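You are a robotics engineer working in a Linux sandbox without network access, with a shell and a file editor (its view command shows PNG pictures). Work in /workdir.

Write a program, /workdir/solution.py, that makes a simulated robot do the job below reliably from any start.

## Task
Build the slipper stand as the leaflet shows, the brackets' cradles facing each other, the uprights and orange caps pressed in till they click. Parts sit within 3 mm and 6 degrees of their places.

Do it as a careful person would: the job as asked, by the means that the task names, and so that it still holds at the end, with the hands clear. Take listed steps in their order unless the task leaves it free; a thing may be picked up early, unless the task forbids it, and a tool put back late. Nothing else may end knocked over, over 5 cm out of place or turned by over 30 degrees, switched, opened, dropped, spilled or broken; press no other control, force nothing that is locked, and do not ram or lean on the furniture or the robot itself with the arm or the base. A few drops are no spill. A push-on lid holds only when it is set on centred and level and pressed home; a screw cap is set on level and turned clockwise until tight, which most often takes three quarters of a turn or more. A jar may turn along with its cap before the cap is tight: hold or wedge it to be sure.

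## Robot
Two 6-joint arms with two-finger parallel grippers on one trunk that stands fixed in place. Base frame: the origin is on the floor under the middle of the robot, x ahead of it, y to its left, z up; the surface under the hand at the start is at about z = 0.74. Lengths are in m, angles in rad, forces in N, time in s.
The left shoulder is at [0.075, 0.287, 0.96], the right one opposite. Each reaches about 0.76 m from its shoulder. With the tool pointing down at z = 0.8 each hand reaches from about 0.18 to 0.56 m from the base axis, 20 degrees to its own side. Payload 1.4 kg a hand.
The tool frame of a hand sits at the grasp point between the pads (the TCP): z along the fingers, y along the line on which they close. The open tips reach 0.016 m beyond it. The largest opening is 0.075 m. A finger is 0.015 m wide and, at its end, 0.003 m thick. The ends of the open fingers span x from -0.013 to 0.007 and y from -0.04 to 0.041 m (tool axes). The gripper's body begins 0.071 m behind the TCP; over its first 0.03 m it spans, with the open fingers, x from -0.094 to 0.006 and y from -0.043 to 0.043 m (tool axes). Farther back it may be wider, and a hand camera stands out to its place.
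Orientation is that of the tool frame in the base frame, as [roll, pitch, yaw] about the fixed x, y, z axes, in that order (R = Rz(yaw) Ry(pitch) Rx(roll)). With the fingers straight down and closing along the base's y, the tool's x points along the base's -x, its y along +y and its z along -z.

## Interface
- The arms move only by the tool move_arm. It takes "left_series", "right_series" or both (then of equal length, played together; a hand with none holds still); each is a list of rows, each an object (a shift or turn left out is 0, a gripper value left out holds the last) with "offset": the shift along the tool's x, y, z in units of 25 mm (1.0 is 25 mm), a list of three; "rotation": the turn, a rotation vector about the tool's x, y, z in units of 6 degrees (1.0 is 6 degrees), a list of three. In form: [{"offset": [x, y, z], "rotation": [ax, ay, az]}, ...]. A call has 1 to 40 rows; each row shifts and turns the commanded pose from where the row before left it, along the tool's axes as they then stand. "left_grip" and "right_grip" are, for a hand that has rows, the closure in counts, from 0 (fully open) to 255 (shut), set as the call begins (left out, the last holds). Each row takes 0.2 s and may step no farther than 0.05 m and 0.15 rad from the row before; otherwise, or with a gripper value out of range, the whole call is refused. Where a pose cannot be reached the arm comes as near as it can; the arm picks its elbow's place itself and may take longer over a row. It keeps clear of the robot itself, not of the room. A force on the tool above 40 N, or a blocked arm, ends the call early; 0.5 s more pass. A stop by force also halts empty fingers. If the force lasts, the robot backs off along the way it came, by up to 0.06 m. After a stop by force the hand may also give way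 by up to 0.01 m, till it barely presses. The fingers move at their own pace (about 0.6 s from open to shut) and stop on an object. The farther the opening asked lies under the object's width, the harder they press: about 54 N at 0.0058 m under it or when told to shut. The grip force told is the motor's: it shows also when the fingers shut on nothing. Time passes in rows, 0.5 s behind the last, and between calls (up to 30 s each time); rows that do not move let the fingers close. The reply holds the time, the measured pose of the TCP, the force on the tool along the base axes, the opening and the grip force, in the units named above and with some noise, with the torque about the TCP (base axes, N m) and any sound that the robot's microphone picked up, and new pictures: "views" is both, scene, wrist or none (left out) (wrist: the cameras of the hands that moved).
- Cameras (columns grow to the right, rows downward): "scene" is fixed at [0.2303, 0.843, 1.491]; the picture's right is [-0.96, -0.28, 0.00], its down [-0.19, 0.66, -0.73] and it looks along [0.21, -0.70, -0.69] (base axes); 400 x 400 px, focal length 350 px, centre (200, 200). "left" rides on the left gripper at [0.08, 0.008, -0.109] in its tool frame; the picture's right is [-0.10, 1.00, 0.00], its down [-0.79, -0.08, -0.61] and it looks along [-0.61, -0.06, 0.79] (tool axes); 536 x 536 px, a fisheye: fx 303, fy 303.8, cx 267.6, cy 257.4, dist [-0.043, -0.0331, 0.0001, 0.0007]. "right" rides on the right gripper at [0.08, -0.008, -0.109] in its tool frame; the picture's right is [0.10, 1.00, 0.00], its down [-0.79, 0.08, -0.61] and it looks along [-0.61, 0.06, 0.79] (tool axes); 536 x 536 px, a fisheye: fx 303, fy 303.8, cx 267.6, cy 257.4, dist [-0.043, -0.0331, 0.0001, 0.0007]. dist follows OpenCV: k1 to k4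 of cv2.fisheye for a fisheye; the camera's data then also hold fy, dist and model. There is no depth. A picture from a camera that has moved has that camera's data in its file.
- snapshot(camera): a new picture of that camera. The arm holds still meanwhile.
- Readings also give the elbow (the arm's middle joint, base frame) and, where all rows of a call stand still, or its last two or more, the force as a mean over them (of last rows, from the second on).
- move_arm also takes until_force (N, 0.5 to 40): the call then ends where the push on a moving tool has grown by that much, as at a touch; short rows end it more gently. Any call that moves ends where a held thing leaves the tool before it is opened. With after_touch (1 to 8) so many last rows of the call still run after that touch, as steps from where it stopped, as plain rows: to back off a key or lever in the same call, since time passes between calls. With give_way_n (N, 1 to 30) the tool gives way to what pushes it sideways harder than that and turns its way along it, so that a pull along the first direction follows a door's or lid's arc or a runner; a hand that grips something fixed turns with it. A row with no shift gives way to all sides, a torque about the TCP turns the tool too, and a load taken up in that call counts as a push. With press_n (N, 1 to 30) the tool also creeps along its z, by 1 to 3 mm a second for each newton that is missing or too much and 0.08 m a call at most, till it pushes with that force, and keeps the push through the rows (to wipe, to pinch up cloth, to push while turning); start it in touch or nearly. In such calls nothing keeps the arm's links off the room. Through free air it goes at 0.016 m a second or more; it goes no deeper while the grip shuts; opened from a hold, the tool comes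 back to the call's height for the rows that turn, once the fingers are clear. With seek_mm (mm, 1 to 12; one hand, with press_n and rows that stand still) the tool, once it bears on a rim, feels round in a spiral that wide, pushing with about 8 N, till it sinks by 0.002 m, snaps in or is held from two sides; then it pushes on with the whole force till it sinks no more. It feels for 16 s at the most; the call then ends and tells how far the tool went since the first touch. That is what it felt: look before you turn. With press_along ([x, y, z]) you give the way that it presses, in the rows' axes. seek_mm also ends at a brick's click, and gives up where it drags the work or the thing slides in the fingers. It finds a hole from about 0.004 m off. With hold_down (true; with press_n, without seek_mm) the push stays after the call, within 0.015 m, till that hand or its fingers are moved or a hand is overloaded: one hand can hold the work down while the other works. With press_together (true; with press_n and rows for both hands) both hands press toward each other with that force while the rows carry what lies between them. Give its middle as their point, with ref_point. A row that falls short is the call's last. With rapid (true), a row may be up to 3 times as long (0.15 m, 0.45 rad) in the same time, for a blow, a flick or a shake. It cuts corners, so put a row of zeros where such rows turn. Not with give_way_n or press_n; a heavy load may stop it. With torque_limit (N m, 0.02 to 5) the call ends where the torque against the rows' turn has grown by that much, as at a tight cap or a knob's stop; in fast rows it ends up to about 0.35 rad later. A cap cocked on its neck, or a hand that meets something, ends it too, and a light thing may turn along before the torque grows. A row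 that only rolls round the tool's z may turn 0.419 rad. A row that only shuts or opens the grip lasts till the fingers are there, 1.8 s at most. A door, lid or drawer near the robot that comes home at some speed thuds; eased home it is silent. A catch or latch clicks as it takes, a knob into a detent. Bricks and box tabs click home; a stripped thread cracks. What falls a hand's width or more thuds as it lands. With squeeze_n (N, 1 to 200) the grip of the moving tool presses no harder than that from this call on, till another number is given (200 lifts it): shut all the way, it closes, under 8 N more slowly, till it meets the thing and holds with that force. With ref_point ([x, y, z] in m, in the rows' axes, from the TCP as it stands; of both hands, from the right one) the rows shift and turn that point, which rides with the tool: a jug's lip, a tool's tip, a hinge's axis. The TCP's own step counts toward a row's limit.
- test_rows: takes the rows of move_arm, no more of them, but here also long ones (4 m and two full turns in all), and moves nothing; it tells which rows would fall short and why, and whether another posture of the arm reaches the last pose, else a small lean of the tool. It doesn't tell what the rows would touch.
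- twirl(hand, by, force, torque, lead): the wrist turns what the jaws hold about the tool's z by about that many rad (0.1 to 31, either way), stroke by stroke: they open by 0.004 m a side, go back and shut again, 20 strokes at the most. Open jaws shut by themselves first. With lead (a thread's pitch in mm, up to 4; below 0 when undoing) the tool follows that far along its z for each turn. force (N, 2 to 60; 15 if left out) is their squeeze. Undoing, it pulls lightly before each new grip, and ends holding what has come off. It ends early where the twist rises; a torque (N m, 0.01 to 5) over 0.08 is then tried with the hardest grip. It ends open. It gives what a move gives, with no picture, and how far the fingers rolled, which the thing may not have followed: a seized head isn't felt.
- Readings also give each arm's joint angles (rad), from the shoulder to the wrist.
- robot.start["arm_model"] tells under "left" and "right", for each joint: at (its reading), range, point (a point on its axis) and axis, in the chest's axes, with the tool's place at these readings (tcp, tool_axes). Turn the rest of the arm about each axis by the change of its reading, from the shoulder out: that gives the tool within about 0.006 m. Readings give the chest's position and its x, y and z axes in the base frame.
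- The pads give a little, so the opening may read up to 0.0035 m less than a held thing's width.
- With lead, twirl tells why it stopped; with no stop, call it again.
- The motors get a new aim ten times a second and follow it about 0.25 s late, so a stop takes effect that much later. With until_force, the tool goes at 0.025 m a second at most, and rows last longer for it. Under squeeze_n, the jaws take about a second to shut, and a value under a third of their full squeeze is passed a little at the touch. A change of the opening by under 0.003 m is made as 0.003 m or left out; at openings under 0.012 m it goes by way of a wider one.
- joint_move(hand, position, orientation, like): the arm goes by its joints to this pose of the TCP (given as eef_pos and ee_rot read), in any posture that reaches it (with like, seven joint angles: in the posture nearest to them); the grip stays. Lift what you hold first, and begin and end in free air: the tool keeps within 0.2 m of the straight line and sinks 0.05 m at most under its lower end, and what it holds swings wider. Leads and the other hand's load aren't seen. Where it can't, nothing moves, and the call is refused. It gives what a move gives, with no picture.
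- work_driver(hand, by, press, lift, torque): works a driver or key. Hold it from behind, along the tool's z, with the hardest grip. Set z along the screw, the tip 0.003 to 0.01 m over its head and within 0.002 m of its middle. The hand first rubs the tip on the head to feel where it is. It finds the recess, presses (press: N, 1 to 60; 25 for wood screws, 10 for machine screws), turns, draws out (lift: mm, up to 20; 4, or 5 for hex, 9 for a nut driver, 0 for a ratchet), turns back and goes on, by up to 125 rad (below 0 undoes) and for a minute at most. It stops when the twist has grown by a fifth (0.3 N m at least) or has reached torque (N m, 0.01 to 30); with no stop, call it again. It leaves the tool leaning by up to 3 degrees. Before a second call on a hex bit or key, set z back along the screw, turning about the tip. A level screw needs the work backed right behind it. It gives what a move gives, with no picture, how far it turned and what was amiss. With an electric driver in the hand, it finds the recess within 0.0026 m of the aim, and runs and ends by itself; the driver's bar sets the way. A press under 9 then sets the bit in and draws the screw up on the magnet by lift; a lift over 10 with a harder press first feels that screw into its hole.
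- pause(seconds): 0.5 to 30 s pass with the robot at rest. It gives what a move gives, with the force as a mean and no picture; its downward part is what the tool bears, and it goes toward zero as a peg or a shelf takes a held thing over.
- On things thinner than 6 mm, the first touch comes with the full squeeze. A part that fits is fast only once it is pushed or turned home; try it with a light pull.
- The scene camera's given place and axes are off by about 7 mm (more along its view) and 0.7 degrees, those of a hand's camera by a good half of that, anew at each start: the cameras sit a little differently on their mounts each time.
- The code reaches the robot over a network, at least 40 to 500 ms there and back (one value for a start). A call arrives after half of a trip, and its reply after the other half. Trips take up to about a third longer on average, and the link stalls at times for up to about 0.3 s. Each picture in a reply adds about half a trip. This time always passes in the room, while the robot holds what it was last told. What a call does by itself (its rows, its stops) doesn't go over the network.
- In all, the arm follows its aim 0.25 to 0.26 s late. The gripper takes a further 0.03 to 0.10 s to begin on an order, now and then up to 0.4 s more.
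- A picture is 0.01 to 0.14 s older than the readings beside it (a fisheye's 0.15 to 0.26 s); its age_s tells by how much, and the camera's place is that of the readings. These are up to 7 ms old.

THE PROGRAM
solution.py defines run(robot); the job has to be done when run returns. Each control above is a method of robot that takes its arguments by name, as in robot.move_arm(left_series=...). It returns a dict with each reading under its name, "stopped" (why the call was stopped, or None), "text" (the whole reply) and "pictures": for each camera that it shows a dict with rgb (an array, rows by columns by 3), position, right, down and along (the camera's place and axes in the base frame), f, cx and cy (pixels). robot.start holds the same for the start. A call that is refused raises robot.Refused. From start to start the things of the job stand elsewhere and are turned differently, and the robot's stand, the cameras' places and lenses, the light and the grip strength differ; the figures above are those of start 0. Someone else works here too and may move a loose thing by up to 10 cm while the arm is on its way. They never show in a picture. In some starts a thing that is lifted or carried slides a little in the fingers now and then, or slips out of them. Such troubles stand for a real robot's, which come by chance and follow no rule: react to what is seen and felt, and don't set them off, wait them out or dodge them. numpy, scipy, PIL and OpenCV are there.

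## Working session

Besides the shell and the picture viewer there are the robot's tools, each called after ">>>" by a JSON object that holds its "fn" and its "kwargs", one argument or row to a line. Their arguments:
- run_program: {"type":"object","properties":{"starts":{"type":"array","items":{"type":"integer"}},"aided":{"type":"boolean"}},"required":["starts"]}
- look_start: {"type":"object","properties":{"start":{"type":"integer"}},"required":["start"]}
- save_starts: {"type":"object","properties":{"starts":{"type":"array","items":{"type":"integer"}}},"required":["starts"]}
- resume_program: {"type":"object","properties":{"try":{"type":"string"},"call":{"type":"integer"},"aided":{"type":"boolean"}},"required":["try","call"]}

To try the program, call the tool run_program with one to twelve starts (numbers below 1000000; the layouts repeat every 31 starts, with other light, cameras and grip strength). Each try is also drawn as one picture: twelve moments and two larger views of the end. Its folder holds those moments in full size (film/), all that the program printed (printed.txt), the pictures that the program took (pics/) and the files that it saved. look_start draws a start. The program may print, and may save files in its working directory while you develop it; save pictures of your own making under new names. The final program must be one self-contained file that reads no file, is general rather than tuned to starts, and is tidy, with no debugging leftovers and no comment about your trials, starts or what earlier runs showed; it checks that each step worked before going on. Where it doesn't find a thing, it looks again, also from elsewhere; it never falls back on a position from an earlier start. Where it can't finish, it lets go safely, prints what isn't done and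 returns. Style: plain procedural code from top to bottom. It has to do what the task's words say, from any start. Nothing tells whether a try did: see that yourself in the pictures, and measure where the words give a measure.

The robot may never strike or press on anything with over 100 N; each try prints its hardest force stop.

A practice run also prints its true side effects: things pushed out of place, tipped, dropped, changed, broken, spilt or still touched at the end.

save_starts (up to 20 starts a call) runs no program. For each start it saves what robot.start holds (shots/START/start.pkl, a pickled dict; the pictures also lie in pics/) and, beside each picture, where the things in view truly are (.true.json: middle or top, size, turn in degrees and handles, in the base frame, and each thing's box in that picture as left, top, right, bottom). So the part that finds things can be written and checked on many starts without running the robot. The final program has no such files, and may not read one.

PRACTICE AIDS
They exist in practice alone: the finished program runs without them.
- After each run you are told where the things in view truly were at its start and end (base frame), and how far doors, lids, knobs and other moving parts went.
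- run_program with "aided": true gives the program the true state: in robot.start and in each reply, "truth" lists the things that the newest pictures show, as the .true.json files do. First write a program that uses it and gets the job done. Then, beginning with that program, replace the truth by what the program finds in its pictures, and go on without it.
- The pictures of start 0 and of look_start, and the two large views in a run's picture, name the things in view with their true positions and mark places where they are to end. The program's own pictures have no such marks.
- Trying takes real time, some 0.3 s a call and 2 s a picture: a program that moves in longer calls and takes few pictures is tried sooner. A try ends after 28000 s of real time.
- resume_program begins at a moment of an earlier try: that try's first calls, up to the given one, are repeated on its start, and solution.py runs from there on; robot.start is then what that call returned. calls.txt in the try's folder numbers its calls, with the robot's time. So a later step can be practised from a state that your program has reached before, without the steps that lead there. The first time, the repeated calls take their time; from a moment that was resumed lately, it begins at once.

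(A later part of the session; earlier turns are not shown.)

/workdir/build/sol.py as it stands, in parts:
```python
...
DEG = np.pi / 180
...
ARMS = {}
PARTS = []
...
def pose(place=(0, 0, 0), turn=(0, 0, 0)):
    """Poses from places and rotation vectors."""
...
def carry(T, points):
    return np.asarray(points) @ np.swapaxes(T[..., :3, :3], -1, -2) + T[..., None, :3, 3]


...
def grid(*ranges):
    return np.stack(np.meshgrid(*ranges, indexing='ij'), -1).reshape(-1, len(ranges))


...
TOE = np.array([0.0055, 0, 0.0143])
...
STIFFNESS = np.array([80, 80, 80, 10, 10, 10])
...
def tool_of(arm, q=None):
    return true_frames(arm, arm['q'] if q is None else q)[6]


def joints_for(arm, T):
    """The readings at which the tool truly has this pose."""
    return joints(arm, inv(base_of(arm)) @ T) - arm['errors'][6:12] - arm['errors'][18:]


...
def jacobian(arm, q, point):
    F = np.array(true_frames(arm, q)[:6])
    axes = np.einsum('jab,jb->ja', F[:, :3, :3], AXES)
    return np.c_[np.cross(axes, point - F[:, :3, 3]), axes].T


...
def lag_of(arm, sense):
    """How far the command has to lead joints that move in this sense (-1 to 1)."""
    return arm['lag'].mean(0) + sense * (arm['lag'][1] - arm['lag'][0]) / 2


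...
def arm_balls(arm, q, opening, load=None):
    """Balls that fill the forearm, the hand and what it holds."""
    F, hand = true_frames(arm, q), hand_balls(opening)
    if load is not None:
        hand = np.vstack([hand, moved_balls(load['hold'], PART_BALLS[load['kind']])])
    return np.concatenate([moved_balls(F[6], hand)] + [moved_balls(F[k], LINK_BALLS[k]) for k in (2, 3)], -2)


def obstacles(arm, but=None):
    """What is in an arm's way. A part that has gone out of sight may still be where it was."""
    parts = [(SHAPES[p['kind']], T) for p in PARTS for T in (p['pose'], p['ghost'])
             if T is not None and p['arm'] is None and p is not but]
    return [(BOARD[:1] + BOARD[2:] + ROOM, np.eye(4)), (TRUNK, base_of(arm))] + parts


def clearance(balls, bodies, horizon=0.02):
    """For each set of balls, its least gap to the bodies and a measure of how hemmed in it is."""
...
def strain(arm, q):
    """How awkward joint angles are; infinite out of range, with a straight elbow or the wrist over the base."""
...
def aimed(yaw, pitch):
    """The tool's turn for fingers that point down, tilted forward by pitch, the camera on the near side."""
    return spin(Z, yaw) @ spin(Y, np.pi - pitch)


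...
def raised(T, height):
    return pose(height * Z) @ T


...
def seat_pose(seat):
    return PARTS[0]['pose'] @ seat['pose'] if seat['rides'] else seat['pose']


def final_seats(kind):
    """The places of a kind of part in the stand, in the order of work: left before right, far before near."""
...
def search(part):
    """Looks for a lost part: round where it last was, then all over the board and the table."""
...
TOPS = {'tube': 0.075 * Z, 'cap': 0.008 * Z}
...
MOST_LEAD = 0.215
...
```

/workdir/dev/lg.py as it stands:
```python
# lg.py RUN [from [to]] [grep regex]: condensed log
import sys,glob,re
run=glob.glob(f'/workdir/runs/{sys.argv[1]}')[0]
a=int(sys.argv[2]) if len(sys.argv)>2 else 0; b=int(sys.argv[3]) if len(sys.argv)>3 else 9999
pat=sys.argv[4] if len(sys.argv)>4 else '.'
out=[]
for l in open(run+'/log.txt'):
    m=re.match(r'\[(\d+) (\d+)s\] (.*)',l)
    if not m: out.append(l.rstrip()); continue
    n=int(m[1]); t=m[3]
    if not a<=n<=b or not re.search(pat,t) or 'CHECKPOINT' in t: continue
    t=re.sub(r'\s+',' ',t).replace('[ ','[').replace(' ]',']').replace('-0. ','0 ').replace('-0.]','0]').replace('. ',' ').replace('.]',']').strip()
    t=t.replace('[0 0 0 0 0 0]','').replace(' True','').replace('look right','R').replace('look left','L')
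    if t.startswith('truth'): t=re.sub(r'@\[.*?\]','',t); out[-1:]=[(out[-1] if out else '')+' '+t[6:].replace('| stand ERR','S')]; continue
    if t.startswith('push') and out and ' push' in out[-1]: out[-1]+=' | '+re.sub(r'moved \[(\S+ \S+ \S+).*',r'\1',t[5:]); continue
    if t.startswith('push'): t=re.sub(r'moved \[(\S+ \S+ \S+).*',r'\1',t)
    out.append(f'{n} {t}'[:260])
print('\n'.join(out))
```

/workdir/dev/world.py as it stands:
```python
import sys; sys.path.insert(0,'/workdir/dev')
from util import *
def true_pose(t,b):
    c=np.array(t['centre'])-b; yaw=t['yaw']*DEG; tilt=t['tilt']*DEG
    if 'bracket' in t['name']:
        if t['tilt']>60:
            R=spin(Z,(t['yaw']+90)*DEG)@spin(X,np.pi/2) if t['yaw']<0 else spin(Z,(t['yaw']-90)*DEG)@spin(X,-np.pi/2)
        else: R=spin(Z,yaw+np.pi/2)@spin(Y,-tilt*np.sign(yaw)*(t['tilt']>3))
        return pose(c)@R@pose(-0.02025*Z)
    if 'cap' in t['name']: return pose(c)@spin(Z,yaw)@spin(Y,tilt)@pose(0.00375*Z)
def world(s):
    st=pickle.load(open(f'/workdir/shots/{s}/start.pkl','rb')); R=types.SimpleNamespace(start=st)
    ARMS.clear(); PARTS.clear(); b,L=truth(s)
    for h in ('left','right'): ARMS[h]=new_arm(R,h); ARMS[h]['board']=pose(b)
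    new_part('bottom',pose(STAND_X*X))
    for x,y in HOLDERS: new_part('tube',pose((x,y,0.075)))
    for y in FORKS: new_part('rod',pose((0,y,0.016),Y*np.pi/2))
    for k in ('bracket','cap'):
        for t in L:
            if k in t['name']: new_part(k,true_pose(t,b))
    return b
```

```bash
cd /workdir && for s in 1001 1002 1003 1004 1005 1006 1007 1008 1009 1010 1011 1012; do echo "== $s: $(tail -1 runs/022_start$s/log.txt | cut -c1-40)"; python dev/lg.py 022_start$s 0 9999 'LOST|PUT False|PICK False|stop|SHOVE|PRESS_HOME|SEARCH|thud|RESYNC' | cut -c1-110 | awk '{printf "%s; ", $0} END {print ""}' | cut -c1-700; done
```

```text
== 1001: [682 1194s] RESYNC right [ 11.  22. -14.
73 TEXT move_arm stopped in row 5 (right hand): the arm was blocked; the commanded pose is now the measured on; 73 RESYNC right [9 -34 4 -18 -13 15]; 76 TEXT move_arm stopped in row 1 (right hand): the arm was blocked; the commanded pose is now the measured on; 76 RESYNC right [2 -38 -1 1 -1 -15]; 79 TEXT move_arm stopped in row 1 (right hand): the arm was blocked; the commanded pose is now the measured on; 79 RESYNC right [0 -54 1 -1 -1 -17]; 85 TEXT move_arm stopped in row 1 (right hand): the arm was blocked; the commanded pose is now the measured on; 85 RESYNC right [0 52 1 -41 0 14]; 88 TEXT move_arm stopped in row 2 (right hand): the arm was blocked; the commanded pose is now the measur
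== 1002: [584 1220s] SURVEY cap True cap12 2/2 ca
544 PRESS_HOME None; 
== 1003: [624 1306s] PRESS_HOME None
453 LOST cap15; 536 PRESS_HOME None; 542 PRESS_HOME None; 547 PRESS_HOME None; 556 PRESS_HOME None; 561 PRESS_HOME None; 566 PRESS_HOME None; 574 PRESS_HOME None; 579 PRESS_HOME None; 584 PRESS_HOME None; 591 PRESS_HOME None; 598 PRESS_HOME None; 606 PRESS_HOME None; 612 PRESS_HOME None; 618 PRESS_HOME None; 624 PRESS_HOME None; 
== 1004: [652 1174s] SURVEY cap True cap12 10/10 
217 PRESS_HOME None; 606 LOST cap15; 610 SEARCH; 
== 1005: [619 1178s] SURVEY cap True cap12 11/11 
; 
== 1006: [767 1607s] RESYNC right [-11. -14.  13.
408 TEXT move_arm stopped in row 5 (left hand): the held thing left the tool; the commanded pose is now the me; 408 RESYNC left [-752 165 -636 313 76 872]; 409 LOST rod9; 409 PUT False; 414 SEARCH; 487 RESYNC right [0 -12 16 15 24 19]; 497 SEARCH; 532 RESYNC left [0 -22 23 -23 -22 12]; 562 RESYNC right [-13 11 20 -19 -17 -8]; 611 RESYNC left [11 -14 16 19 -18 -15]; 627 PRESS_HOME None; 628 RESYNC right [-2 -19 22 20 -12 -13]; 631 PICK False w 0.0406; 635 LOST cap12; 639 SEARCH; 693 PRESS_HOME None; 697 LOST cap12; 763 RESYNC left [12 -20 16 -17 16 -13]; 767 RESYNC right [-11 -14 13 24 19 7]; 
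== 1007: [876 1396s] RESYNC right [-13. -19.  14.
64 PICK False w 0.0302; 262 PUT False; 284 LOST tube2; 867 RESYNC right [-3 27 -67 64 4 -8]; 872 RESYNC left [32 -13 24 16 36 27]; 876 RESYNC right [-13 -19 14 -22 17 -17]; 
== 1008: [600 1179s] RESYNC right [-19. -14.  18.
37 TEXT move_arm stopped in row 9 (left hand): the arm was blocked; the commanded pose is now the measured one; 37 RESYNC left [1 -48 -34 26 22 -13]; 64 RESYNC right [-8 -15 12 -21 -20 18]; 185 RESYNC left [-7 17 17 -33 -18 19]; 189 RESYNC right [-7 -13 16 -25 19 -12]; 230 PICK False w 0.0312; 261 RESYNC left [8 -24 20 24 -26 15]; 433 RESYNC right [-12 -17 -21 24 17 12]; 437 RESYNC left [10 3 30 -30 -21 17]; 472 RESYNC right [-14 -21 -18 19 23 14]; 478 RESYNC left [16 -18 16 30 -5 -14]; 516 RESYNC right [-12 -19 -22 25 19 12]; 596 RESYNC left [7 12 -20 22 23 11]; 600 RESYNC right [-19 -14 18 -25 -23 -12]; 
== 1009: [568 1158s] SURVEY cap True cap12 19/19 
214 PICK False w 0.0305; 218 PICK False w 0.0305; 222 PICK False w 0.0305; 
== 1010: [804 1342s] RESYNC right [ -9. -17.  16.
204 PRESS_HOME None; 222 PRESS_HOME None; 522 SEARCH; 616 TEXT move_arm stopped in row 2 (left hand): the arm was blocked; the commanded pose is now the measured on; 616 RESYNC left [2 110 -7 67 -9 0]; 653 PRESS_HOME None; 654 RESYNC right [-16 -20 20 13 25 -16]; 753 PRESS_HOME None; 791 TEXT move_arm heard: snap / stopped in row 2 (right hand): the arm was blocked (hand on something outside); 791 RESYNC right [6 148 95 -67 -531 -15]; 800 RESYNC left [9 -15 14 26 14 11]; 804 RESYNC right [-9 -17 16 20 -18 -11]; 
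== 1011: [622 1120s] RESYNC right [-13. -19.  17.
238 PICK False w 0.0372; 359 TEXT move_arm stopped in row 11 (left hand): the held thing left the tool; the commanded pose is now the m; 359 RESYNC left [-956 145 -457 398 12 357]; 360 LOST rod9; 360 PUT False; 364 SEARCH; 434 RESYNC right [-3 -13 17 21 27 -9]; 440 RESYNC left [8 -12 13 17 17 15]; 483 RESYNC right [-15 -22 -16 20 18 13]; 579 PRESS_HOME None; 618 RESYNC left [12 -27 22 27 -17 -18]; 622 RESYNC right [-13 -19 17 -28 21 -21]; 
== 1012: [653 1169s] RESYNC right [ 10.  33. -38.
196 PRESS_HOME None; 432 TEXT move_arm stopped in row 7 (left hand): the held thing left the tool; the commanded pose is now the me; 432 RESYNC left [-509 17 -742 630 -66 1142]; 433 LOST rod6; 433 PUT False; 437 SEARCH; 477 RESYNC right [1 -14 15 -21 22 -6]; 486 RESYNC left [15 -20 16 -27 -19 22]; 528 RESYNC right [-12 -23 -23 19 19 11]; 651 RESYNC left [8 -16 16 29 -15 -13]; 653 RESYNC right [10 33 -38 -11 28 -13]; 
```

```bash
cd /workdir && python dev/lg.py 022_start1006 392 416 | cut -c1-230; echo; python dev/lg.py 022_start1011 343 366 | cut -c1-230; echo; python dev/lg.py 022_start1012 416 439 | cut -c1-230; ls runs/022_start1006
```

```text
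392 push 0 0.6 1.6 0
395 L 0.86 jump [-0.8 -0.1 0.4] stand [0.1 0 0] | rod8 123/124 [0.3 0 0 0 0 0]
395 MOVED rod8 fresh
395 PLAN rod9 left cost 11.9 grasp [-4 0 -61 0 80 0] to [6 2 177 78 54 -55] final cpu 1
396 travel left 8s miss [-3.9 -0.7 2.6] q [13 38 91 41 1 13] w 0.0265
397 L 0.91 jump [0.3 0.3 0] stand [-0.1 0.1 0] | rod9 140/153 [1.2 0.5 0 0 0.1 0]
399 L 0.94 jump [0.2 -0.2 -0.2] stand [0 0.1 0] | rod9 155/158 [0 0.3 0 0 0 0]
401 settle [-0.3 -2 -2.4 -0.4 0 -0.2] -> [1 0.1 1.1 0.1 -0.4 -0.1] n 1 None
403 settle [1.5 0.1 -4.9 0.1 -0.4 -0.1] -> [-0.6 0.4 0.7 0.2 -0.1 0] n 2 None
405 L 0.91 jump [-0.2 0.4 -0.2] stand [0 0 0] | rod9 109/111 [-0.4 -1 0 0 0 -0.2]
406 PICK w 0.0105
407 L 0.90 jump [0.3 0.6 0.6] stand [-0.1 0.1 0] | rod9 115/115 [0.2 0 0.1 0 0 0]
408 TEXT move_arm stopped in row 5 (left hand): the held thing left the tool; the commanded pose is now the measured one
408 RESYNC left [-752 165 -636 313 76 872]
409 travel left False 4s miss [52.5 -340.7 106.3] q [13 32 88 43 0 13] w 0.0
409 LOST rod9
409 PUT False
409 MOVED rod9
410 travel left 6s miss [-1.4 0 -5.5] q [-4 48 60 73 -22 87] w 0.03
411 L 0.95 jump [1 -0.1 0.1] stand [0 0 0]
413 travel left 12s miss [0.6 3.7 -2.7] q [24 39 75 64 19 -95] w 0.03
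414 L 0.95 jump [-0.3 0.7 0] stand [0 -0.1 0]
414 PICK_OUT 2 cpu 1 rod9 [1, 385, 16, 10, 0, 0, 0, 10, 2]; cap15 None;
414 SEARCH
414 PLAN rod9 left cost 11.8 grasp [-4 1 -61 7 80 -8] to [6 2 177 82 46 -48] final cpu 1
416 travel left 12s miss [-2 -0.5 -3.5] q [15 27 92 59 9 86] w 0.03

343 push 0 0.5 0.4 0.1
346 L 0.91 jump [0.5 -0.3 -0.7] stand [0.1 0 0] | rod8 115/132 [0 0 0 0 0 -0.1]
346 MOVED rod8 fresh
346 PLAN rod9 left cost 11.1 grasp [-4 0 59 0 80 0] to [7 4 177 74 61 -63] final cpu 1
347 travel left 8s miss [-0.2 0 -1.1] q [21 32 99 36 3 21] w 0.0268
348 L 0.95 jump [-0.9 -1.3 -0.7] stand [-0.1 0 0] | rod9 120/128 [-0.2 0.6 0 0 0 0.1]
350 L 0.98 jump [-0.2 -0.2 -0.2] stand [-0.1 0 0] | rod9 127/133 [-0.1 0 0 0 0 0]
352 settle [1.1 -3.1 -2.3 -0.8 0 -0.2] -> [2 -1.5 0.9 -0.1 -0.2 -0.2] n 1 None
354 settle [2.5 -1.5 -5 -0.1 -0.2 -0.2] -> [-0.1 -0.9 0.8 -0.2 0 -0.1] n 2 None
356 L 0.95 jump [0 0.1 -0.6] stand [-0.1 0 0] | rod9 87/88 [0 -0.2 0 0 0 0]
357 PICK w 0.0109
358 L 0.96 jump [-0.1 0.6 -0.1] stand [0 0 0] | rod9 85/85 [0 0.1 0 0 0 0.2]
359 TEXT move_arm stopped in row 11 (left hand): the held thing left the tool; the commanded pose is now the measured one
359 RESYNC left [-956 145 -457 398 12 357]
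360 travel left False 4s miss [-91.5 -364.2 70.9] q [7 19 97 40 0 24] w 0.0
360 LOST rod9
360 PUT False
360 MOVED rod9
361 travel left 3s miss [2.2 -2.5 3.4] q [16 32 80 66 -2 26] w 0.0299
362 L 0.88 jump [0.9 -0.4 0.1] stand [0.1 -0.2 0]
363 travel left 3s miss [0.7 -0.7 -0.7] q [6 28 83 65 -1 -13] w 0.0299
364 L 0.83 jump [-0.4 0.3 -0.9] stand [0.3 -0.2 0]
364 PICK_OUT 2 cpu 3 rod9 [49, 346, 15, -10, 2, -1, -2, -10, 0];
364 SEARCH
364 PLAN rod9 left cost 9.9 grasp [-4 0 -99 147 0 103] to [7 3 177 -73 62 61] final cpu 1
365 travel left 9s miss [-3.4 -1.2 -1.4] q [9 42 69 62 9 69] w 0.0299
366 L 0.84 jump [-2.1 -0.2 -0.4] stand [-0.1 0.1 0]

418 L 0.83 jump [-0.5 0 0.2] stand [0.2 0 0] | rod9 133/133 [-0.2 0 0 0 0 -0.2]
418 MOVED rod9 fresh
418 PLAN rod6 left cost 11.8 grasp [-4 1 -61 7 80 -8] to [-32 4 177 77 55 -54] final cpu 0
420 travel left 12s miss [-2.2 -4.2 0.3] q [-12 28 108 33 9 -11] w 0.0267
421 L 0.87 jump [0.9 0.1 0.1] stand [0.1 0 -0.1] | rod6 135/150 [0.5 0.2 0 0 0 0]
423 L 0.83 jump [0.2 0.8 -0.4] stand [0 -0.1 0] | rod6 137/150 [-0.2 -0.1 0 0 0 0]
424 settle [0.3 1.9 -1.9 0.3 0 0.1] -> [0.3 1.9 -1.9 0.3 0 0.1] n 0 None
427 settle [0.8 1.3 -7.9 0.3 0 0.1] -> [-0.6 -0.3 0.6 -0.5 0.3 -0.1] n 3 None
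429 L 0.73 jump [0.3 -0.1 0.4] stand [-0.1 0 0] | rod6 108/109 [0.5 -0.6 0 0 0 0.2]
430 PICK w 0.0108
431 L 0.83 jump [0.1 0 0.2] stand [0.1 0 0] | rod6 109/112 [0.2 -0.1 0.1 0 0 0.1]
432 TEXT move_arm stopped in row 7 (left hand): the held thing left the tool; the commanded pose is now the measured one
432 RESYNC left [-509 17 -742 630 -66 1142]
433 travel left False 4s miss [-10.2 -184.7 90.4] q [-9 19 105 32 9 -11] w 0.0
433 LOST rod6
433 PUT False
433 MOVED rod6
434 travel left 7s miss [-2.4 -0.7 -1.9] q [16 43 70 70 21 -80] w 0.03
435 L 0.98 jump [1 0.6 -1] stand [0.1 -0.1 0]
436 travel left 4s miss [-3 -1.5 -2.3] q [3 30 90 54 21 -106] w 0.03
437 L 0.88 jump [-0.3 0.6 -0.2] stand [0.1 -0.1 0]
437 PICK_OUT 2 cpu 1 rod6 [22, 220, 16, 10, 0, 0, 0, 10, 0];
437 SEARCH
437 PLAN rod6 left cost 11.2 grasp [-4 1 -81 7 80 -8] to [-32 3 177 77 55 -54] final cpu 0
438 travel left 4s miss [-1.9 1.7 -3] q [6 42 89 58 31 -69] w 0.03
439 L 0.79 jump [1.5 0.3 0.1] stand [0.1 0 0]
calls.txt
dbg.pkl
film
film.png
log.txt
pics
printed.txt
solution.py
```

```bash
cd /workdir && grep -l "held thing left" runs/*/log.txt | while read f; do echo "$f $(grep -c 'held thing left' $f) $(grep -m1 -A3 'held thing left' $f | grep -o 'LOST [a-z0-9]*')"; done; ls runs | sed 's/_start.*//' | uniq -c | tr '\n' ' '
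```

```text
runs/010_start30/log.txt 1 LOST bracket10
runs/012_start14/log.txt 1 
runs/016_start0/log.txt 1 LOST bracket11
runs/017_start26/log.txt 1 LOST bracket10
runs/018_start22/log.txt 1 LOST rod9
runs/020_start15/log.txt 1 LOST rod8
runs/020_start23/log.txt 1 LOST bracket10
runs/020_start30/log.txt 1 LOST bracket10
runs/020_start7/log.txt 1 LOST rod8
runs/022_start1006/log.txt 1 LOST rod9
runs/022_start1011/log.txt 1 LOST rod9
runs/022_start1012/log.txt 1 LOST rod6
      1 002       1 004       1 005       1 006       1 007       1 008      12 009       5 010       6 011       6 012       4 013       1 014       1 015       6 016       6 017       8 018       1 019      10 020       9 021      12 022 
```

```bash
cd /workdir && python dev/lg.py 022_start1006 585 770 'push|PRESS|PLAN|PUT|LOST|INSPECT|TEXT|lower|PICK|MOVED|travel' | cut -c1-200; echo ======; python dev/lg.py 022_start1010 590 810 'push|PRESS|PLAN|PUT|LOST|INSPECT|TEXT|PICK|MOVED' | cut -c1-200
```

```text
587 travel right 11s miss [0.2 -1.3 -2.5] q [51 42 55 33 5 4] w 0.0218
598 lower (2.1 -0.7 -15.1) (2.3 0.2 -13.3) (0.0 0.2 -14.5) (-1.8 -0.3 -15.5) (-2.7 0.0 -14.7) (-0.5 0.6 -12.0) (1.5 -0.8 -11.8) (1.9 -0.8 -11.1) end [1.9 -0.8 -11.1 -0.2 -0.8 1] F [0.1 -1.1 0.9]
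599 push 5 1.3 -0.5 -1.3 | 9 -1 -0.8 -7.5
600 PRESS False
601 push 13 -3.6 1.4 -0.9 | 16 0 -0.9 -0.8 | 19 -0.9 -0.8 -2.4 | 22 -1 0.1 -6.1 | 25! moved  F [1.1 0.9 22.8] w 0.0218
604 PRESS False
605 push 0 5.4 0.8 10.5
606 PUT
607 push 0 1.2 -1 -0.3
610 MOVED cap15 fresh
613 travel left 17s miss [0.4 1.1 -0.3] q [-19 31 57 77 0 1] w 0.0374
622 lower (-0.3 0.8 -8.1) (-0.6 0.7 -6.9) (-0.8 0.6 -7.0) (-0.8 0.5 -7.0) end [-0.8 0.5 -7 -0.3 -0.3 0.1] F [-1.1 1.6 4.6]
623 push 8 0.4 0.2 -0.2 | 12 -0.3 0 -0.2
625 TEXT move_arm heard: snap
625 push 16 0 -0.3 -1.2
625 PRESS
626 push 0 0.8 2.1 0.1
627 PRESS_HOME None
627 PLAN cap12 right cost 12.0 grasp [-8 1 10 11 130 -5] to [119 -151 201 0 0 29] final cpu 0
630 travel right 15s miss [3.1 0 4.6] q [-10 13 146 -28 1 -1] w 0.0406
631 PICK False w 0.0406
631 MOVED cap12
631 PLAN cap12 right cost 15.1 grasp [-8 -1 10 -11 130 5] to [119 -151 201 0 0 9] final cpu 0
632 travel right 10s miss [0.8 1.1 0.8] q [4 31 99 46 -8 -67] w 0.0296
634 travel right 10s miss [2 -1.3 -1.3] q [-21 46 73 57 11 68] w 0.0296
635 LOST cap12
635 PICK_OUT 2 cpu 1 cap12 None;
635 INSPECT cap12 [([-72, -148, 201, 0, 0, 10, 0, 10, 0], 0)]
636 travel right 5s miss [0.4 1.8 3] q [-18 38 73 73 -8 71] w 0.0296
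638 travel right 6s miss [0.1 -0.3 2.8] q [-16 30 81 59 -1 -17] w 0.0296
639 PICK_OUT 2 cpu 1 cap12 [-14, -393, 13, -8, 0, 6, 0, -10, 0];
639 PLAN cap14 right cost 18.0 grasp [-9 -2 0 -10 110 7] to [119 -151 201 0 0 9] final cpu 0
640 travel right 4s miss [-0.5 0 -0.3] q [-13 41 91 57 5 -23] w 0.0296
642 travel right 5s miss [0.5 -0.9 1.9] q [5 40 94 56 2 -6] w 0.0296
643 INSPECT cap14 [([-115, -370, 12, 3, 10, 0, -10, 3, 0], 12.4)]
643 PLAN cap14 right cost 18.0 grasp [-9 -2 0 -10 110 7] to [118 -151 201 0 0 9] final cpu 0
644 travel right 7s miss [-0.1 -0.9 1] q [6 44 87 65 16 -69] w 0.0398
656 PICK w 0.0222
658 travel right 8s miss [1.1 0.5 -0.9] q [15 28 95 -12 -3 -2] w 0.0222
669 lower (0.5 -0.0 -18.4) (0.5 0.2 -16.3) (0.6 0.2 -12.9) (0.6 0.1 -8.1) (-0.3 -0.3 -7.6) (-1.2 -0.7 -6.8) (-2.0 -1.1 -6.8) (-2.5 -1.1 -6.8) end [-2.5 -1.1 -6.8 0.9 -0.1 -0.2] F [-3.9 -1.7 4.1]
670 push 5 0.5 -0.1 0.4 | 9 -1.5 0.6 -2.2
671 PRESS False
672 push 13 -0.6 0.2 -3.4 | 16 -2 -0.8 -4.9 | 19! moved  F [-2.2 -0.1 17.8] w 0.0222
673 PRESS False
674 push 0 2.9 -0.1 3.8
675 PUT
676 push 0 0 -0.7 -0.1
679 MOVED cap14 fresh
680 travel right 7s miss [-1.6 1 -2.7] q [15 47 41 46 -3 -4] w 0.0382
689 lower (0.0 0.4 -7.1) (-0.0 0.5 -7.1) end [0 0.5 -7.1 0.3 -0.2 0.4] F [-3.2 -0.5 1.9]
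690 push 8 0.8 0.9 0.1
691 TEXT move_arm heard: snap
691 push 12 -1.5 0.4 -2.1
691 PRESS
692 push 0 0.5 0.6 0.7
693 PRESS_HOME None
693 PLAN cap12 right cost 9.7 grasp [-6 0 11 169 0 62] to [-71 -148 201 0 0 89] final cpu 0
694 travel right 7s miss [1.5 -5.8 3.3] q [-36 44 85 55 -8 73] w 0.03
696 travel right 7s miss [2.4 -1.5 1.2] q [-1 49 72 60 1 -2] w 0.03
697 LOST cap12
697 PICK_OUT 2 cpu 1 cap12 [-6, -393, 12, 10, -1, 0, 1, 10, 0];
697 INSPECT cap12 [([-70, -148, 201, 0, 0, 10, 0, 10, 0], 0)]
697 PLAN cap12 right cost 19.6 grasp [-11 0 -4 -69 69 -69] to [-63 -254 12 64 73 -64] cpu 5
698 travel right 15s miss [1.9 -0.2 3.3] q [-40 51 78 58 -17 68] w 0.03
700 travel right 4s miss [-3.4 -3.7 -2.8] q [-23 48 83 57 -17 64] w 0.03
701 INSPECT cap12 [([-5, -393, 12, 10, -1, 0, 1, 10, 0], 15.1)]
701 PLAN cap12 right cost 19.7 grasp [-11 0 -4 -69 69 -69] to [-63 -254 12 64 73 -64] cpu 5
702 travel right 14s miss [1.2 0.7 1.8] q [-4 48 73 60 1 -90] w 0.0402
714 PICK w 0.023
716 travel right 5s miss [-0.5 0.4 0.7] q [9 48 79 53 1 0] w 0.023
724 lower (0.1 -0.5 -6.3) (-0.0 0.2 -3.5) (2.0 0.5 0.4) (2.2 0.5 0.4) (2.0 0.3 0.3) end [2 0.3 0.3 0.5 0.1 0.2] F [3.3 0 8.2]
724 PUT
725 push 0 -0.5 -0.2 -0.6
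728 MOVED cap12 fresh
728 PLAN cap12 right cost 11.3 grasp [-8 0 10 0 130 0] to [-71 -148 201 0 0 9] final cpu 0
729 travel right 7s miss [1 0.1 1.7] q [-15 54 81 63 -35 62] w 0.039
738 PICK w 0.0218
741 travel right 12s miss [0.4 1.4 6.2] q [24 -1 115 18 5 2] w 0.0218
752 lower (1.3 -0.4 -11.1) (-0.1 -0.1 -9.0) (-1.0 -1.2 -6.2) (-1.2 -1.6 -3.5) (-1.4 -2.4 -1.9) (-1.4 -2.6 -1.6) (-1.7 -3.1 -1.3) end [-1.7 -3.1 -1.3 1.4 -1.6 -1.2] F [-5.6 -3.8 6.9]
753 push 5 0 1.1 0.4 | 9 -0.1 -0.2 0.1
754 PRESS False
755 TEXT move_arm heard: snap
755 push 13 -1.7 -0.5 -2.3
755 PRESS
756 push 0 1.1 -1.3 0.2
756 PUT
757 push 0 0.1 0.1 0.1
760 MOVED cap12 clicked fresh
761 travel right 5s miss [-0.6 0.1 0.5] q [23 17 72 52 -4 -6] w 0.0296
765 travel left 14s miss [0.8 -1 2.9] q [-23 15 74 51 -2 -2] w 0.03
======
611 push 5! moved  F [-3.2 0.8 1.7] w 0.0225
611 PRESS False
611 push 13! moved  F [-3.2 0.8 1.7] w 0.0225
611 PRESS False
611 push 0! moved  F [-3.2 0.8 1.7] w 0.0225
616 TEXT move_arm stopped in row 2 (left hand): the arm was blocked; the commanded pose is now the measured one
631 push 5 -0.8 2.7 -1.2 | 9 0.1 -0.2 -0.8
632 PRESS False
633 push 0 -2.7 1 1
634 PUT
635 push 0 0.2 -0.2 -0.8
638 MOVED cap15 fresh
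650 push 8 0.6 1.3 -1.4
651 TEXT move_arm heard: snap
651 push 12 -1 -0.3 -2.5
651 PRESS
652 push 0 0.4 0.5 1.4
653 PRESS_HOME None
653 PLAN cap14 right cost 11.1 grasp [-6 2 11 24 138 -9] to [-78 149 201 0 0 72] final cpu 0
659 INSPECT cap14 [([-32, -428, 15, 0, 0, 10, 0, 10, 0], 25.3)]
659 PLAN cap14 right cost 11.0 grasp [-6 2 11 24 138 -9] to [-78 149 201 0 0 72] final cpu 0
671 PICK w 0.0217
690 push 5 -1 1.9 -0.1 | 9 -2.5 -1.7 -7.3
691 PRESS False
692 push 13 -2 0.1 -1.4 | 16 -0.5 -0.9 -2.3 | 19 -0.8 0.4 -1
695 TEXT move_arm heard: snap
695 push 22 -0.4 -0.1 -6
695 PRESS
696 push 0 4.7 -1.3 11.4
696 PUT
697 push 0 0.6 -1.1 -0.1
700 MOVED cap14 clicked fresh
700 PLAN cap12 right cost 11.9 grasp [-6 1 5 12 140 -4] to [122 -143 201 0 0 22] final cpu 0
704 INSPECT cap12 [([-41, -344, 15, 0, 0, 10, 0, 10, 0], 26.4), ([-42, -343, 13, 6, -6, 6, 7, 7, 0], 3.5)]
704 PLAN cap12 right cost 11.9 grasp [-6 1 5 12 140 -4] to [122 -143 201 0 0 22] final cpu 0
714 PICK w 0.0221
727 push 5 0 -1.4 -2.4 | 9 0.9 0.2 -0.6
728 PRESS False
729 push 13 -1.2 -0.9 -3.4 | 16 -1.2 -0.3 -4.6 | 19 0.3 -0.3 -1.1 | 22 -0.4 1.1 -4.2 | 25 -0.1 0.1 -4 | 28! moved  F [-1.2 -1.5 25.1] w 0.0219
733 PRESS False
734 push 0 1.4 -0.9 14.1
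735 PUT
736 push 0 -0.5 -1 0.4
739 MOVED cap12 fresh
749 push 8 0.8 1.4 -1 | 12 1.6 1.5 -2.6
751 TEXT move_arm heard: snap
751 push 16 5.4 1.5 -5.7
751 PRESS
752 push 0 0.6 -0.9 3.2
753 PRESS_HOME None
753 PLAN cap13 right cost 12.9 grasp [-9 0 9 156 0 90] to [-66 -149 201 0 0 -48] final cpu 0
757 INSPECT cap13 [([-145, -315, 12, -5, -9, 0, 9, -5, 0], 14.1), ([-145, -316, 12, 6, 8, 0, -8, 6, 0], 2.6)]
757 PLAN cap13 right cost 13.0 grasp [-9 0 9 156 0 90] to [-66 -149 201 0 0 -48] final cpu 0
769 PICK w 0.0219
784 push 5 -0.2 1.7 -0.6 | 9 0.2 1.1 -0.9
785 PRESS False
786 push 13 0 0.6 -0.9 | 16 -0.1 1.1 -1 | 19 0.3 -0.7 -1 | 22 -0.2 0.9 -1 | 25 -1.1 -0.1 -2.5
791 TEXT move_arm heard: snap / stopped in row 2 (right hand): the arm was blocked (hand on something outside); the commanded pose is now the measured one
792 push 28! 1.2 -4.1 7.4
792 PRESS
793 push 0 -0.4 0.2 0
793 PUT
794 push 0 0.1 -0.2 0
797 MOVED cap13 clicked fresh
```

```bash
cd /workdir && cat > dev/clicks.py <<'E'
import glob,re,collections
res=collections.defaultdict(list)
for f in sorted(glob.glob('/workdir/runs/01[7-9]*/log.txt')+glob.glob('/workdir/runs/02*/log.txt')):
    kind=None; forces=[]; snap=None; pend=False
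    for l in open(f):
        m=re.match(r'\[(\d+) (\d+)s\] (.*)',l)
        if not m: continue
        t=m[3].strip()
        if t.startswith('PLAN'): kind=re.match(r'PLAN ([a-z]+)',t)[1]; forces=[]; snap=None
        if 'heard: snap' in t: pend=True
        if t.startswith('push'):
            v=t.split()[1]
            if pend: snap=v; pend=False
            if not v.startswith('0'): forces.append(v)
        if t.startswith('MOVED'):
            kind=re.match(r'MOVED ([a-z]+)',t)[1]
            if kind in('cap','tube') and forces: res[kind,'put'].append(snap or 'no:'+forces[-1])
            forces=[];snap=None;pend=False
        if t.startswith('PRESS_HOME'):
            if forces: res[kind,'home'].append(snap or 'no:'+forces[-1])
            forces=[];snap=None;pend=False
for k,v in res.items(): print(k,sorted(collections.Counter(v).items(),key=lambda kv:(kv[0].startswith('no'),float(re.search(r'\d+',kv[0])[0]))))
E
python dev/clicks.py
```

```text
('tube', 'put') [('0', 4), ('5', 8), ('9', 11), ('13', 40), ('16', 42), ('19', 33), ('22', 14), ('25', 6), ('no:9', 2), ('no:13', 1), ('no:16!', 1), ('no:16', 1), ('no:19!', 3), ('no:22!', 2), ('no:22', 1), ('no:28', 8), ('no:28!', 4)]
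('cap', 'put') [('0', 2), ('5', 8), ('9', 8), ('13', 31), ('16', 35), ('19', 21), ('22', 10), ('28', 2), ('28!', 1), ('no:9', 3), ('no:19!', 4), ('no:22', 1), ('no:22!', 3), ('no:25!', 2), ('no:28', 12), ('no:28!', 6)]
('cap', 'home') [('12', 8), ('16', 15), ('20', 5)]
('tube', 'home') [('12', 3), ('16', 8), ('20', 8), ('no:28!', 1)]
```

```bash
cd /workdir && sed -n 85,122p src/2_shapes.py; cat dev/util.py | head -30; cat dev/mk.sh
```

```text
        shape += hollow(0.0117, 0.0072, 0, 0.0403, PLASTIC, end * HALF_DEPTH, 0)
    return shape


# A finger's cross-sections: z, x from and to, inner and outer face.
FINGER = np.array([(0.0143, -0.0057, 0.0065, 0, 0.0027), (-0.012, -0.0285, 0.0064, 0.0007, 0.0075),
                   (-0.0507, -0.059, 0.0072, 0.0029, 0.0227), (-0.064, -0.067, 0.0072, 0.0029, 0.0229)])
TOE = np.array([0.0055, 0, 0.0143])


def finger_shape(side):
    rings = [[(x1, side * inner, z), (x1, side * outer, z), (x0, side * inner, z), (x0, side * min(outer, 0.006), z)]
             for z, x0, x1, inner, outer in FINGER]
    return [solid(rings[0] + rings[1], HAND), solid(rings[1] + rings[2] + rings[3], HAND)]


BOARD = board_shape()
FINGERS = {side: finger_shape(side) for side in (-1, 1)}
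PALM = [box((-0.094, 0.012), (-0.062, 0.062), (-0.3, -0.06), HAND, False)]
SHAPES = {'bottom': bottom_shape(),
          'tube': [cylinder(0.0065, -0.052, 0.075, METAL), cylinder(0.0056, -0.075, -0.051, METAL)],
          'rod': [cylinder(0.0059, -0.153, 0.153, METAL)],
          'bracket': bracket_shape(),
          'cap': [lathe([(0.0117, -0.0047), (0.0117, 0.0057), (0.008, 0.008)], ORANGE, sides=20),
                  cylinder(0.005, -0.0155, -0.004, ORANGE)]}
# The point of a part that goes into its seat first, how deep it goes, and the ways in which the part can rest.
TIPS = {'tube': -0.075 * Z, 'bracket': 0 * Z, 'rod': -0.153 * Z, 'cap': -0.0155 * Z}
ENDS = {'tube': np.outer((-0.075, 0.02), Z), 'bracket': np.outer((-HALF_DEPTH, HALF_DEPTH), X),
        'rod': np.outer((-0.153, 0.153), Z), 'cap': np.outer((-0.0155, 0.008), Z)}
HALF_LENGTHS = {'tube': 0.075, 'bracket': 0.107, 'rod': 0.153, 'cap': 0.008}
DEPTHS = {'tube': 0.0205, 'bracket': 0.0202, 'rod': 0.0153, 'cap': 0.0108}
BRACKET_Z = SOCKET_TOP - DEPTHS['tube'] + 0.15 - DEPTHS['bracket']
RESTS = {kind: [pose(height * Z, axis * angle * DEG) for height, angle in rests] for kind, axis, rests in (
    ('tube', Y, [(0.0065, 90), (0.075, 0)]), ('rod', Y, [(0.006, 90)]),
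    ('bracket', X, [(0, 0), (0.0117, -90), (0.0126, 90), (0.0405, 180)]),
    ('cap', Y, [(0.0155, 0), (0.0117, 90), (0.008, 180), (0.0126, 55)]))}


import sys,pickle,types,time,json,glob; sys.path.insert(0,'/workdir/build'); sys.path.insert(0,'/workdir/dev')
import sol
from sol import *
from zoom import zoom,tile
np.set_printoptions(precision=1,suppress=True,linewidth=200)
def truth(s):
    D={}
    for f in glob.glob(f'/workdir/shots/{s}/pics/*.true.json'):
        j=json.load(open(f)); L=j if isinstance(j,list) else j.get('things',j)
        for t in L: D[t['name'],tuple(t['centre'])]=t
    L=list(D.values())
    r=min((t for t in L if t['name']=='shelf rod'),key=lambda t:t['centre'][1])
    return np.array(r['centre'])-[0,0.221,0.016],L
def overlay(view,bodies,use=None,k=2,g=0.7,found=True):
    im=cv2.resize(view['rgb'][:,:,::-1].astype(np.uint8),None,fx=k,fy=k,interpolation=cv2.INTER_CUBIC)
    im=((im/255.)**g*255).astype(np.uint8)
    E=expected_edges(view,bodies,use if use is not None else list(range(len(bodies))))
    off,w,*_=find_edges(view,E,2.5)
    for u,o,ww in zip(E['pixels'],off,w):
        cv2.circle(im,tuple((((u+0.5)*k-0.5)*16).astype(int)),int(16*0.45*k),(0,255,0) if ww>0 and abs(o)<1 else (255,0,255),-1,cv2.LINE_AA,4)
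    return im
def six(T): return untwist(T)*np.r_[[1000]*3,[1/DEG]*3]
#!/bin/bash
# usage: mk.sh [extra dev files] -> solution.py and build/sol.py; with no extras solution.py is the final program
cd /workdir
cat src/*.py dev/ident.py | sed "s/^    if best\[0\] < (0.68 if new/    view['share'] = best[0]\n&/" > build/sol.py
if [ $# = 0 ]; then cat src/*.py > solution.py; else cat build/sol.py "$@" > solution.py; fi
python -m py_compile solution.py && wc -l solution.py
```

```bash
cd /workdir && cat > dev/reach_press.py <<'E'
from world import *
def maxforce(arm,q,T):
    p=carry(T,[TOE])[0]; g=jacobian(arm,q,p)[2]*-1/STIFFNESS
    for F in np.arange(40,5,-0.5):
        give=g*F; aim=q+give+lag_of(arm,np.clip(give/0.01,-1,1))
        if norm((tool_of(arm,aim)-tool_of(arm,q))[:3,3])<MOST_LEAD and aim[2]>0.4: return F
    return 0
def build(kind):
    order=['tube','bracket','rod','cap']
    for k in order[:order.index(kind)+1]:
        for p,s in zip([p for p in PARTS if p['kind']==k],final_seats(k)): p['pose']=seat_pose(s)
top_pitch=int(sys.argv[1]); shift=float(sys.argv[2])
for s in range(31):
    out=[]
    for kind in('tube','cap'):
        b=world(s); PARTS[0]['pose']=pose((shift,0,0))@PARTS[0]['pose']; build(kind)
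        for part in [p for p in PARTS if p['kind']==kind][0::2]:
            top=pose(carry(part['pose'],[TOPS[kind]])[0])
            G=grid(np.arange(-120,121,10),np.arange(10,top_pitch+1,5))
            turns,ways=aimed(*(G*DEG).T)@pose(-TOE),[]
            for arm in ARMS.values():
                tools=top@turns
                q=joints_for(arm,np.array([tools,raised(tools,0.03)]))
                cost=strain(arm,q).sum(0)+30*(1+tools[:,2,2])+20*q[0,:,4]**2
                gap=clearance(arm_balls(arm,q[0],0),obstacles(arm,part))[0]
                cost[gap<0.003]=np.inf
                i=cost.argmin()
                ways.append((cost[i],arm['hand'][0],G[i],maxforce(arm,q[0,i],tools[i]),gap[i]))
            c,h,g,F,gap=min(ways,key=first)
            out.append('%s p%d F%.0f g%.0f'%(h,g[1],F,gap*1000) if np.isfinite(c) else 'NONE')
    print(s,(b[:2]*100).round(),' | '.join(out))
E
cd dev && python reach_press.py 70 0
```

```text
0 [42. 16.] l p20 F40 g20 | l p35 F30 g20 | l p25 F40 g13 | l p40 F28 g13
1 [42.  6.] l p25 F40 g20 | r p30 F36 g20 | l p25 F40 g13 | r p35 F34 g13
2 [42. 11.] l p20 F40 g20 | r p35 F31 g20 | l p25 F40 g13 | r p35 F32 g13
3 [47. 11.] l p30 F36 g20 | r p40 F26 g20 | l p35 F33 g13 | r p45 F24 g12
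4 [52. -4.] l p45 F22 g20 | r p40 F26 g20 | l p50 F21 g12 | r p45 F24 g12
5 [52.  1.] l p45 F23 g15 | r p45 F22 g20 | l p45 F24 g12 | r p45 F24 g12
6 [42.  6.] l p25 F40 g20 | r p30 F36 g20 | l p25 F40 g13 | r p35 F34 g13
7 [42.  1.] l p25 F40 g20 | r p25 F40 g20 | l p30 F40 g13 | r p30 F40 g13
8 [37. 11.] l p15 F40 g20 | r p25 F40 g20 | l p20 F40 g13 | r p30 F40 g13
9 [37. 11.] l p15 F40 g20 | r p25 F40 g20 | l p20 F40 g13 | r p30 F40 g13
10 [42. 16.] l p20 F40 g20 | l p35 F30 g20 | l p25 F40 g13 | l p40 F28 g13
11 [47. 16.] l p30 F36 g20 | l p45 F22 g20 | l p35 F33 g13 | l p50 F21 g12
12 [47.  6.] l p30 F36 g20 | r p40 F26 g20 | l p35 F33 g13 | r p40 F28 g12
13 [52.  1.] l p45 F23 g15 | r p45 F22 g20 | l p45 F24 g12 | r p45 F24 g12
14 [52.  1.] l p45 F23 g15 | r p45 F22 g20 | l p45 F24 g12 | r p45 F24 g12
15 [37.  1.] l p15 F40 g20 | r p20 F40 g20 | l p20 F40 g13 | r p20 F40 g13
16 [42. 11.] l p20 F40 g20 | r p35 F31 g20 | l p25 F40 g13 | r p35 F32 g13
17 [37.  1.] l p15 F40 g20 | r p20 F40 g20 | l p20 F40 g13 | r p20 F40 g13
18 [52.  1.] l p45 F23 g15 | r p45 F22 g20 | l p45 F24 g12 | r p45 F24 g13
19 [37.  6.] l p15 F40 g20 | r p20 F40 g20 | l p20 F40 g13 | r p25 F40 g13
20 [47. -4.] l p35 F30 g20 | r p35 F31 g20 | l p40 F28 g13 | r p35 F32 g13
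21 [42.  6.] l p25 F40 g20 | r p30 F36 g20 | l p25 F40 g13 | r p35 F34 g13
22 [52.  1.] l p45 F23 g15 | r p45 F22 g20 | l p45 F24 g12 | r p45 F24 g12
23 [47.  1.] l p35 F30 g20 | r p35 F30 g20 | l p35 F32 g13 | r p40 F28 g13
24 [47. 11.] l p30 F36 g20 | r p40 F26 g20 | l p35 F33 g13 | r p45 F24 g12
25 [37. 11.] l p15 F40 g20 | r p25 F40 g20 | l p20 F40 g13 | r p30 F40 g13
26 [47.  6.] l p30 F36 g20 | r p40 F26 g20 | l p35 F33 g13 | r p40 F28 g13
27 [37. 16.] l p15 F40 g20 | l p30 F36 g20 | l p20 F40 g13 | l p30 F39 g13
28 [52.  1.] l p45 F23 g15 | r p45 F22 g20 | l p45 F24 g13 | r p45 F24 g13
29 [42. 16.] l p20 F40 g20 | l p35 F30 g20 | l p25 F40 g13 | l p40 F28 g13
30 [47. -4.] l p35 F30 g20 | r p35 F31 g20 | l p40 F28 g13 | r p35 F32 g13
```

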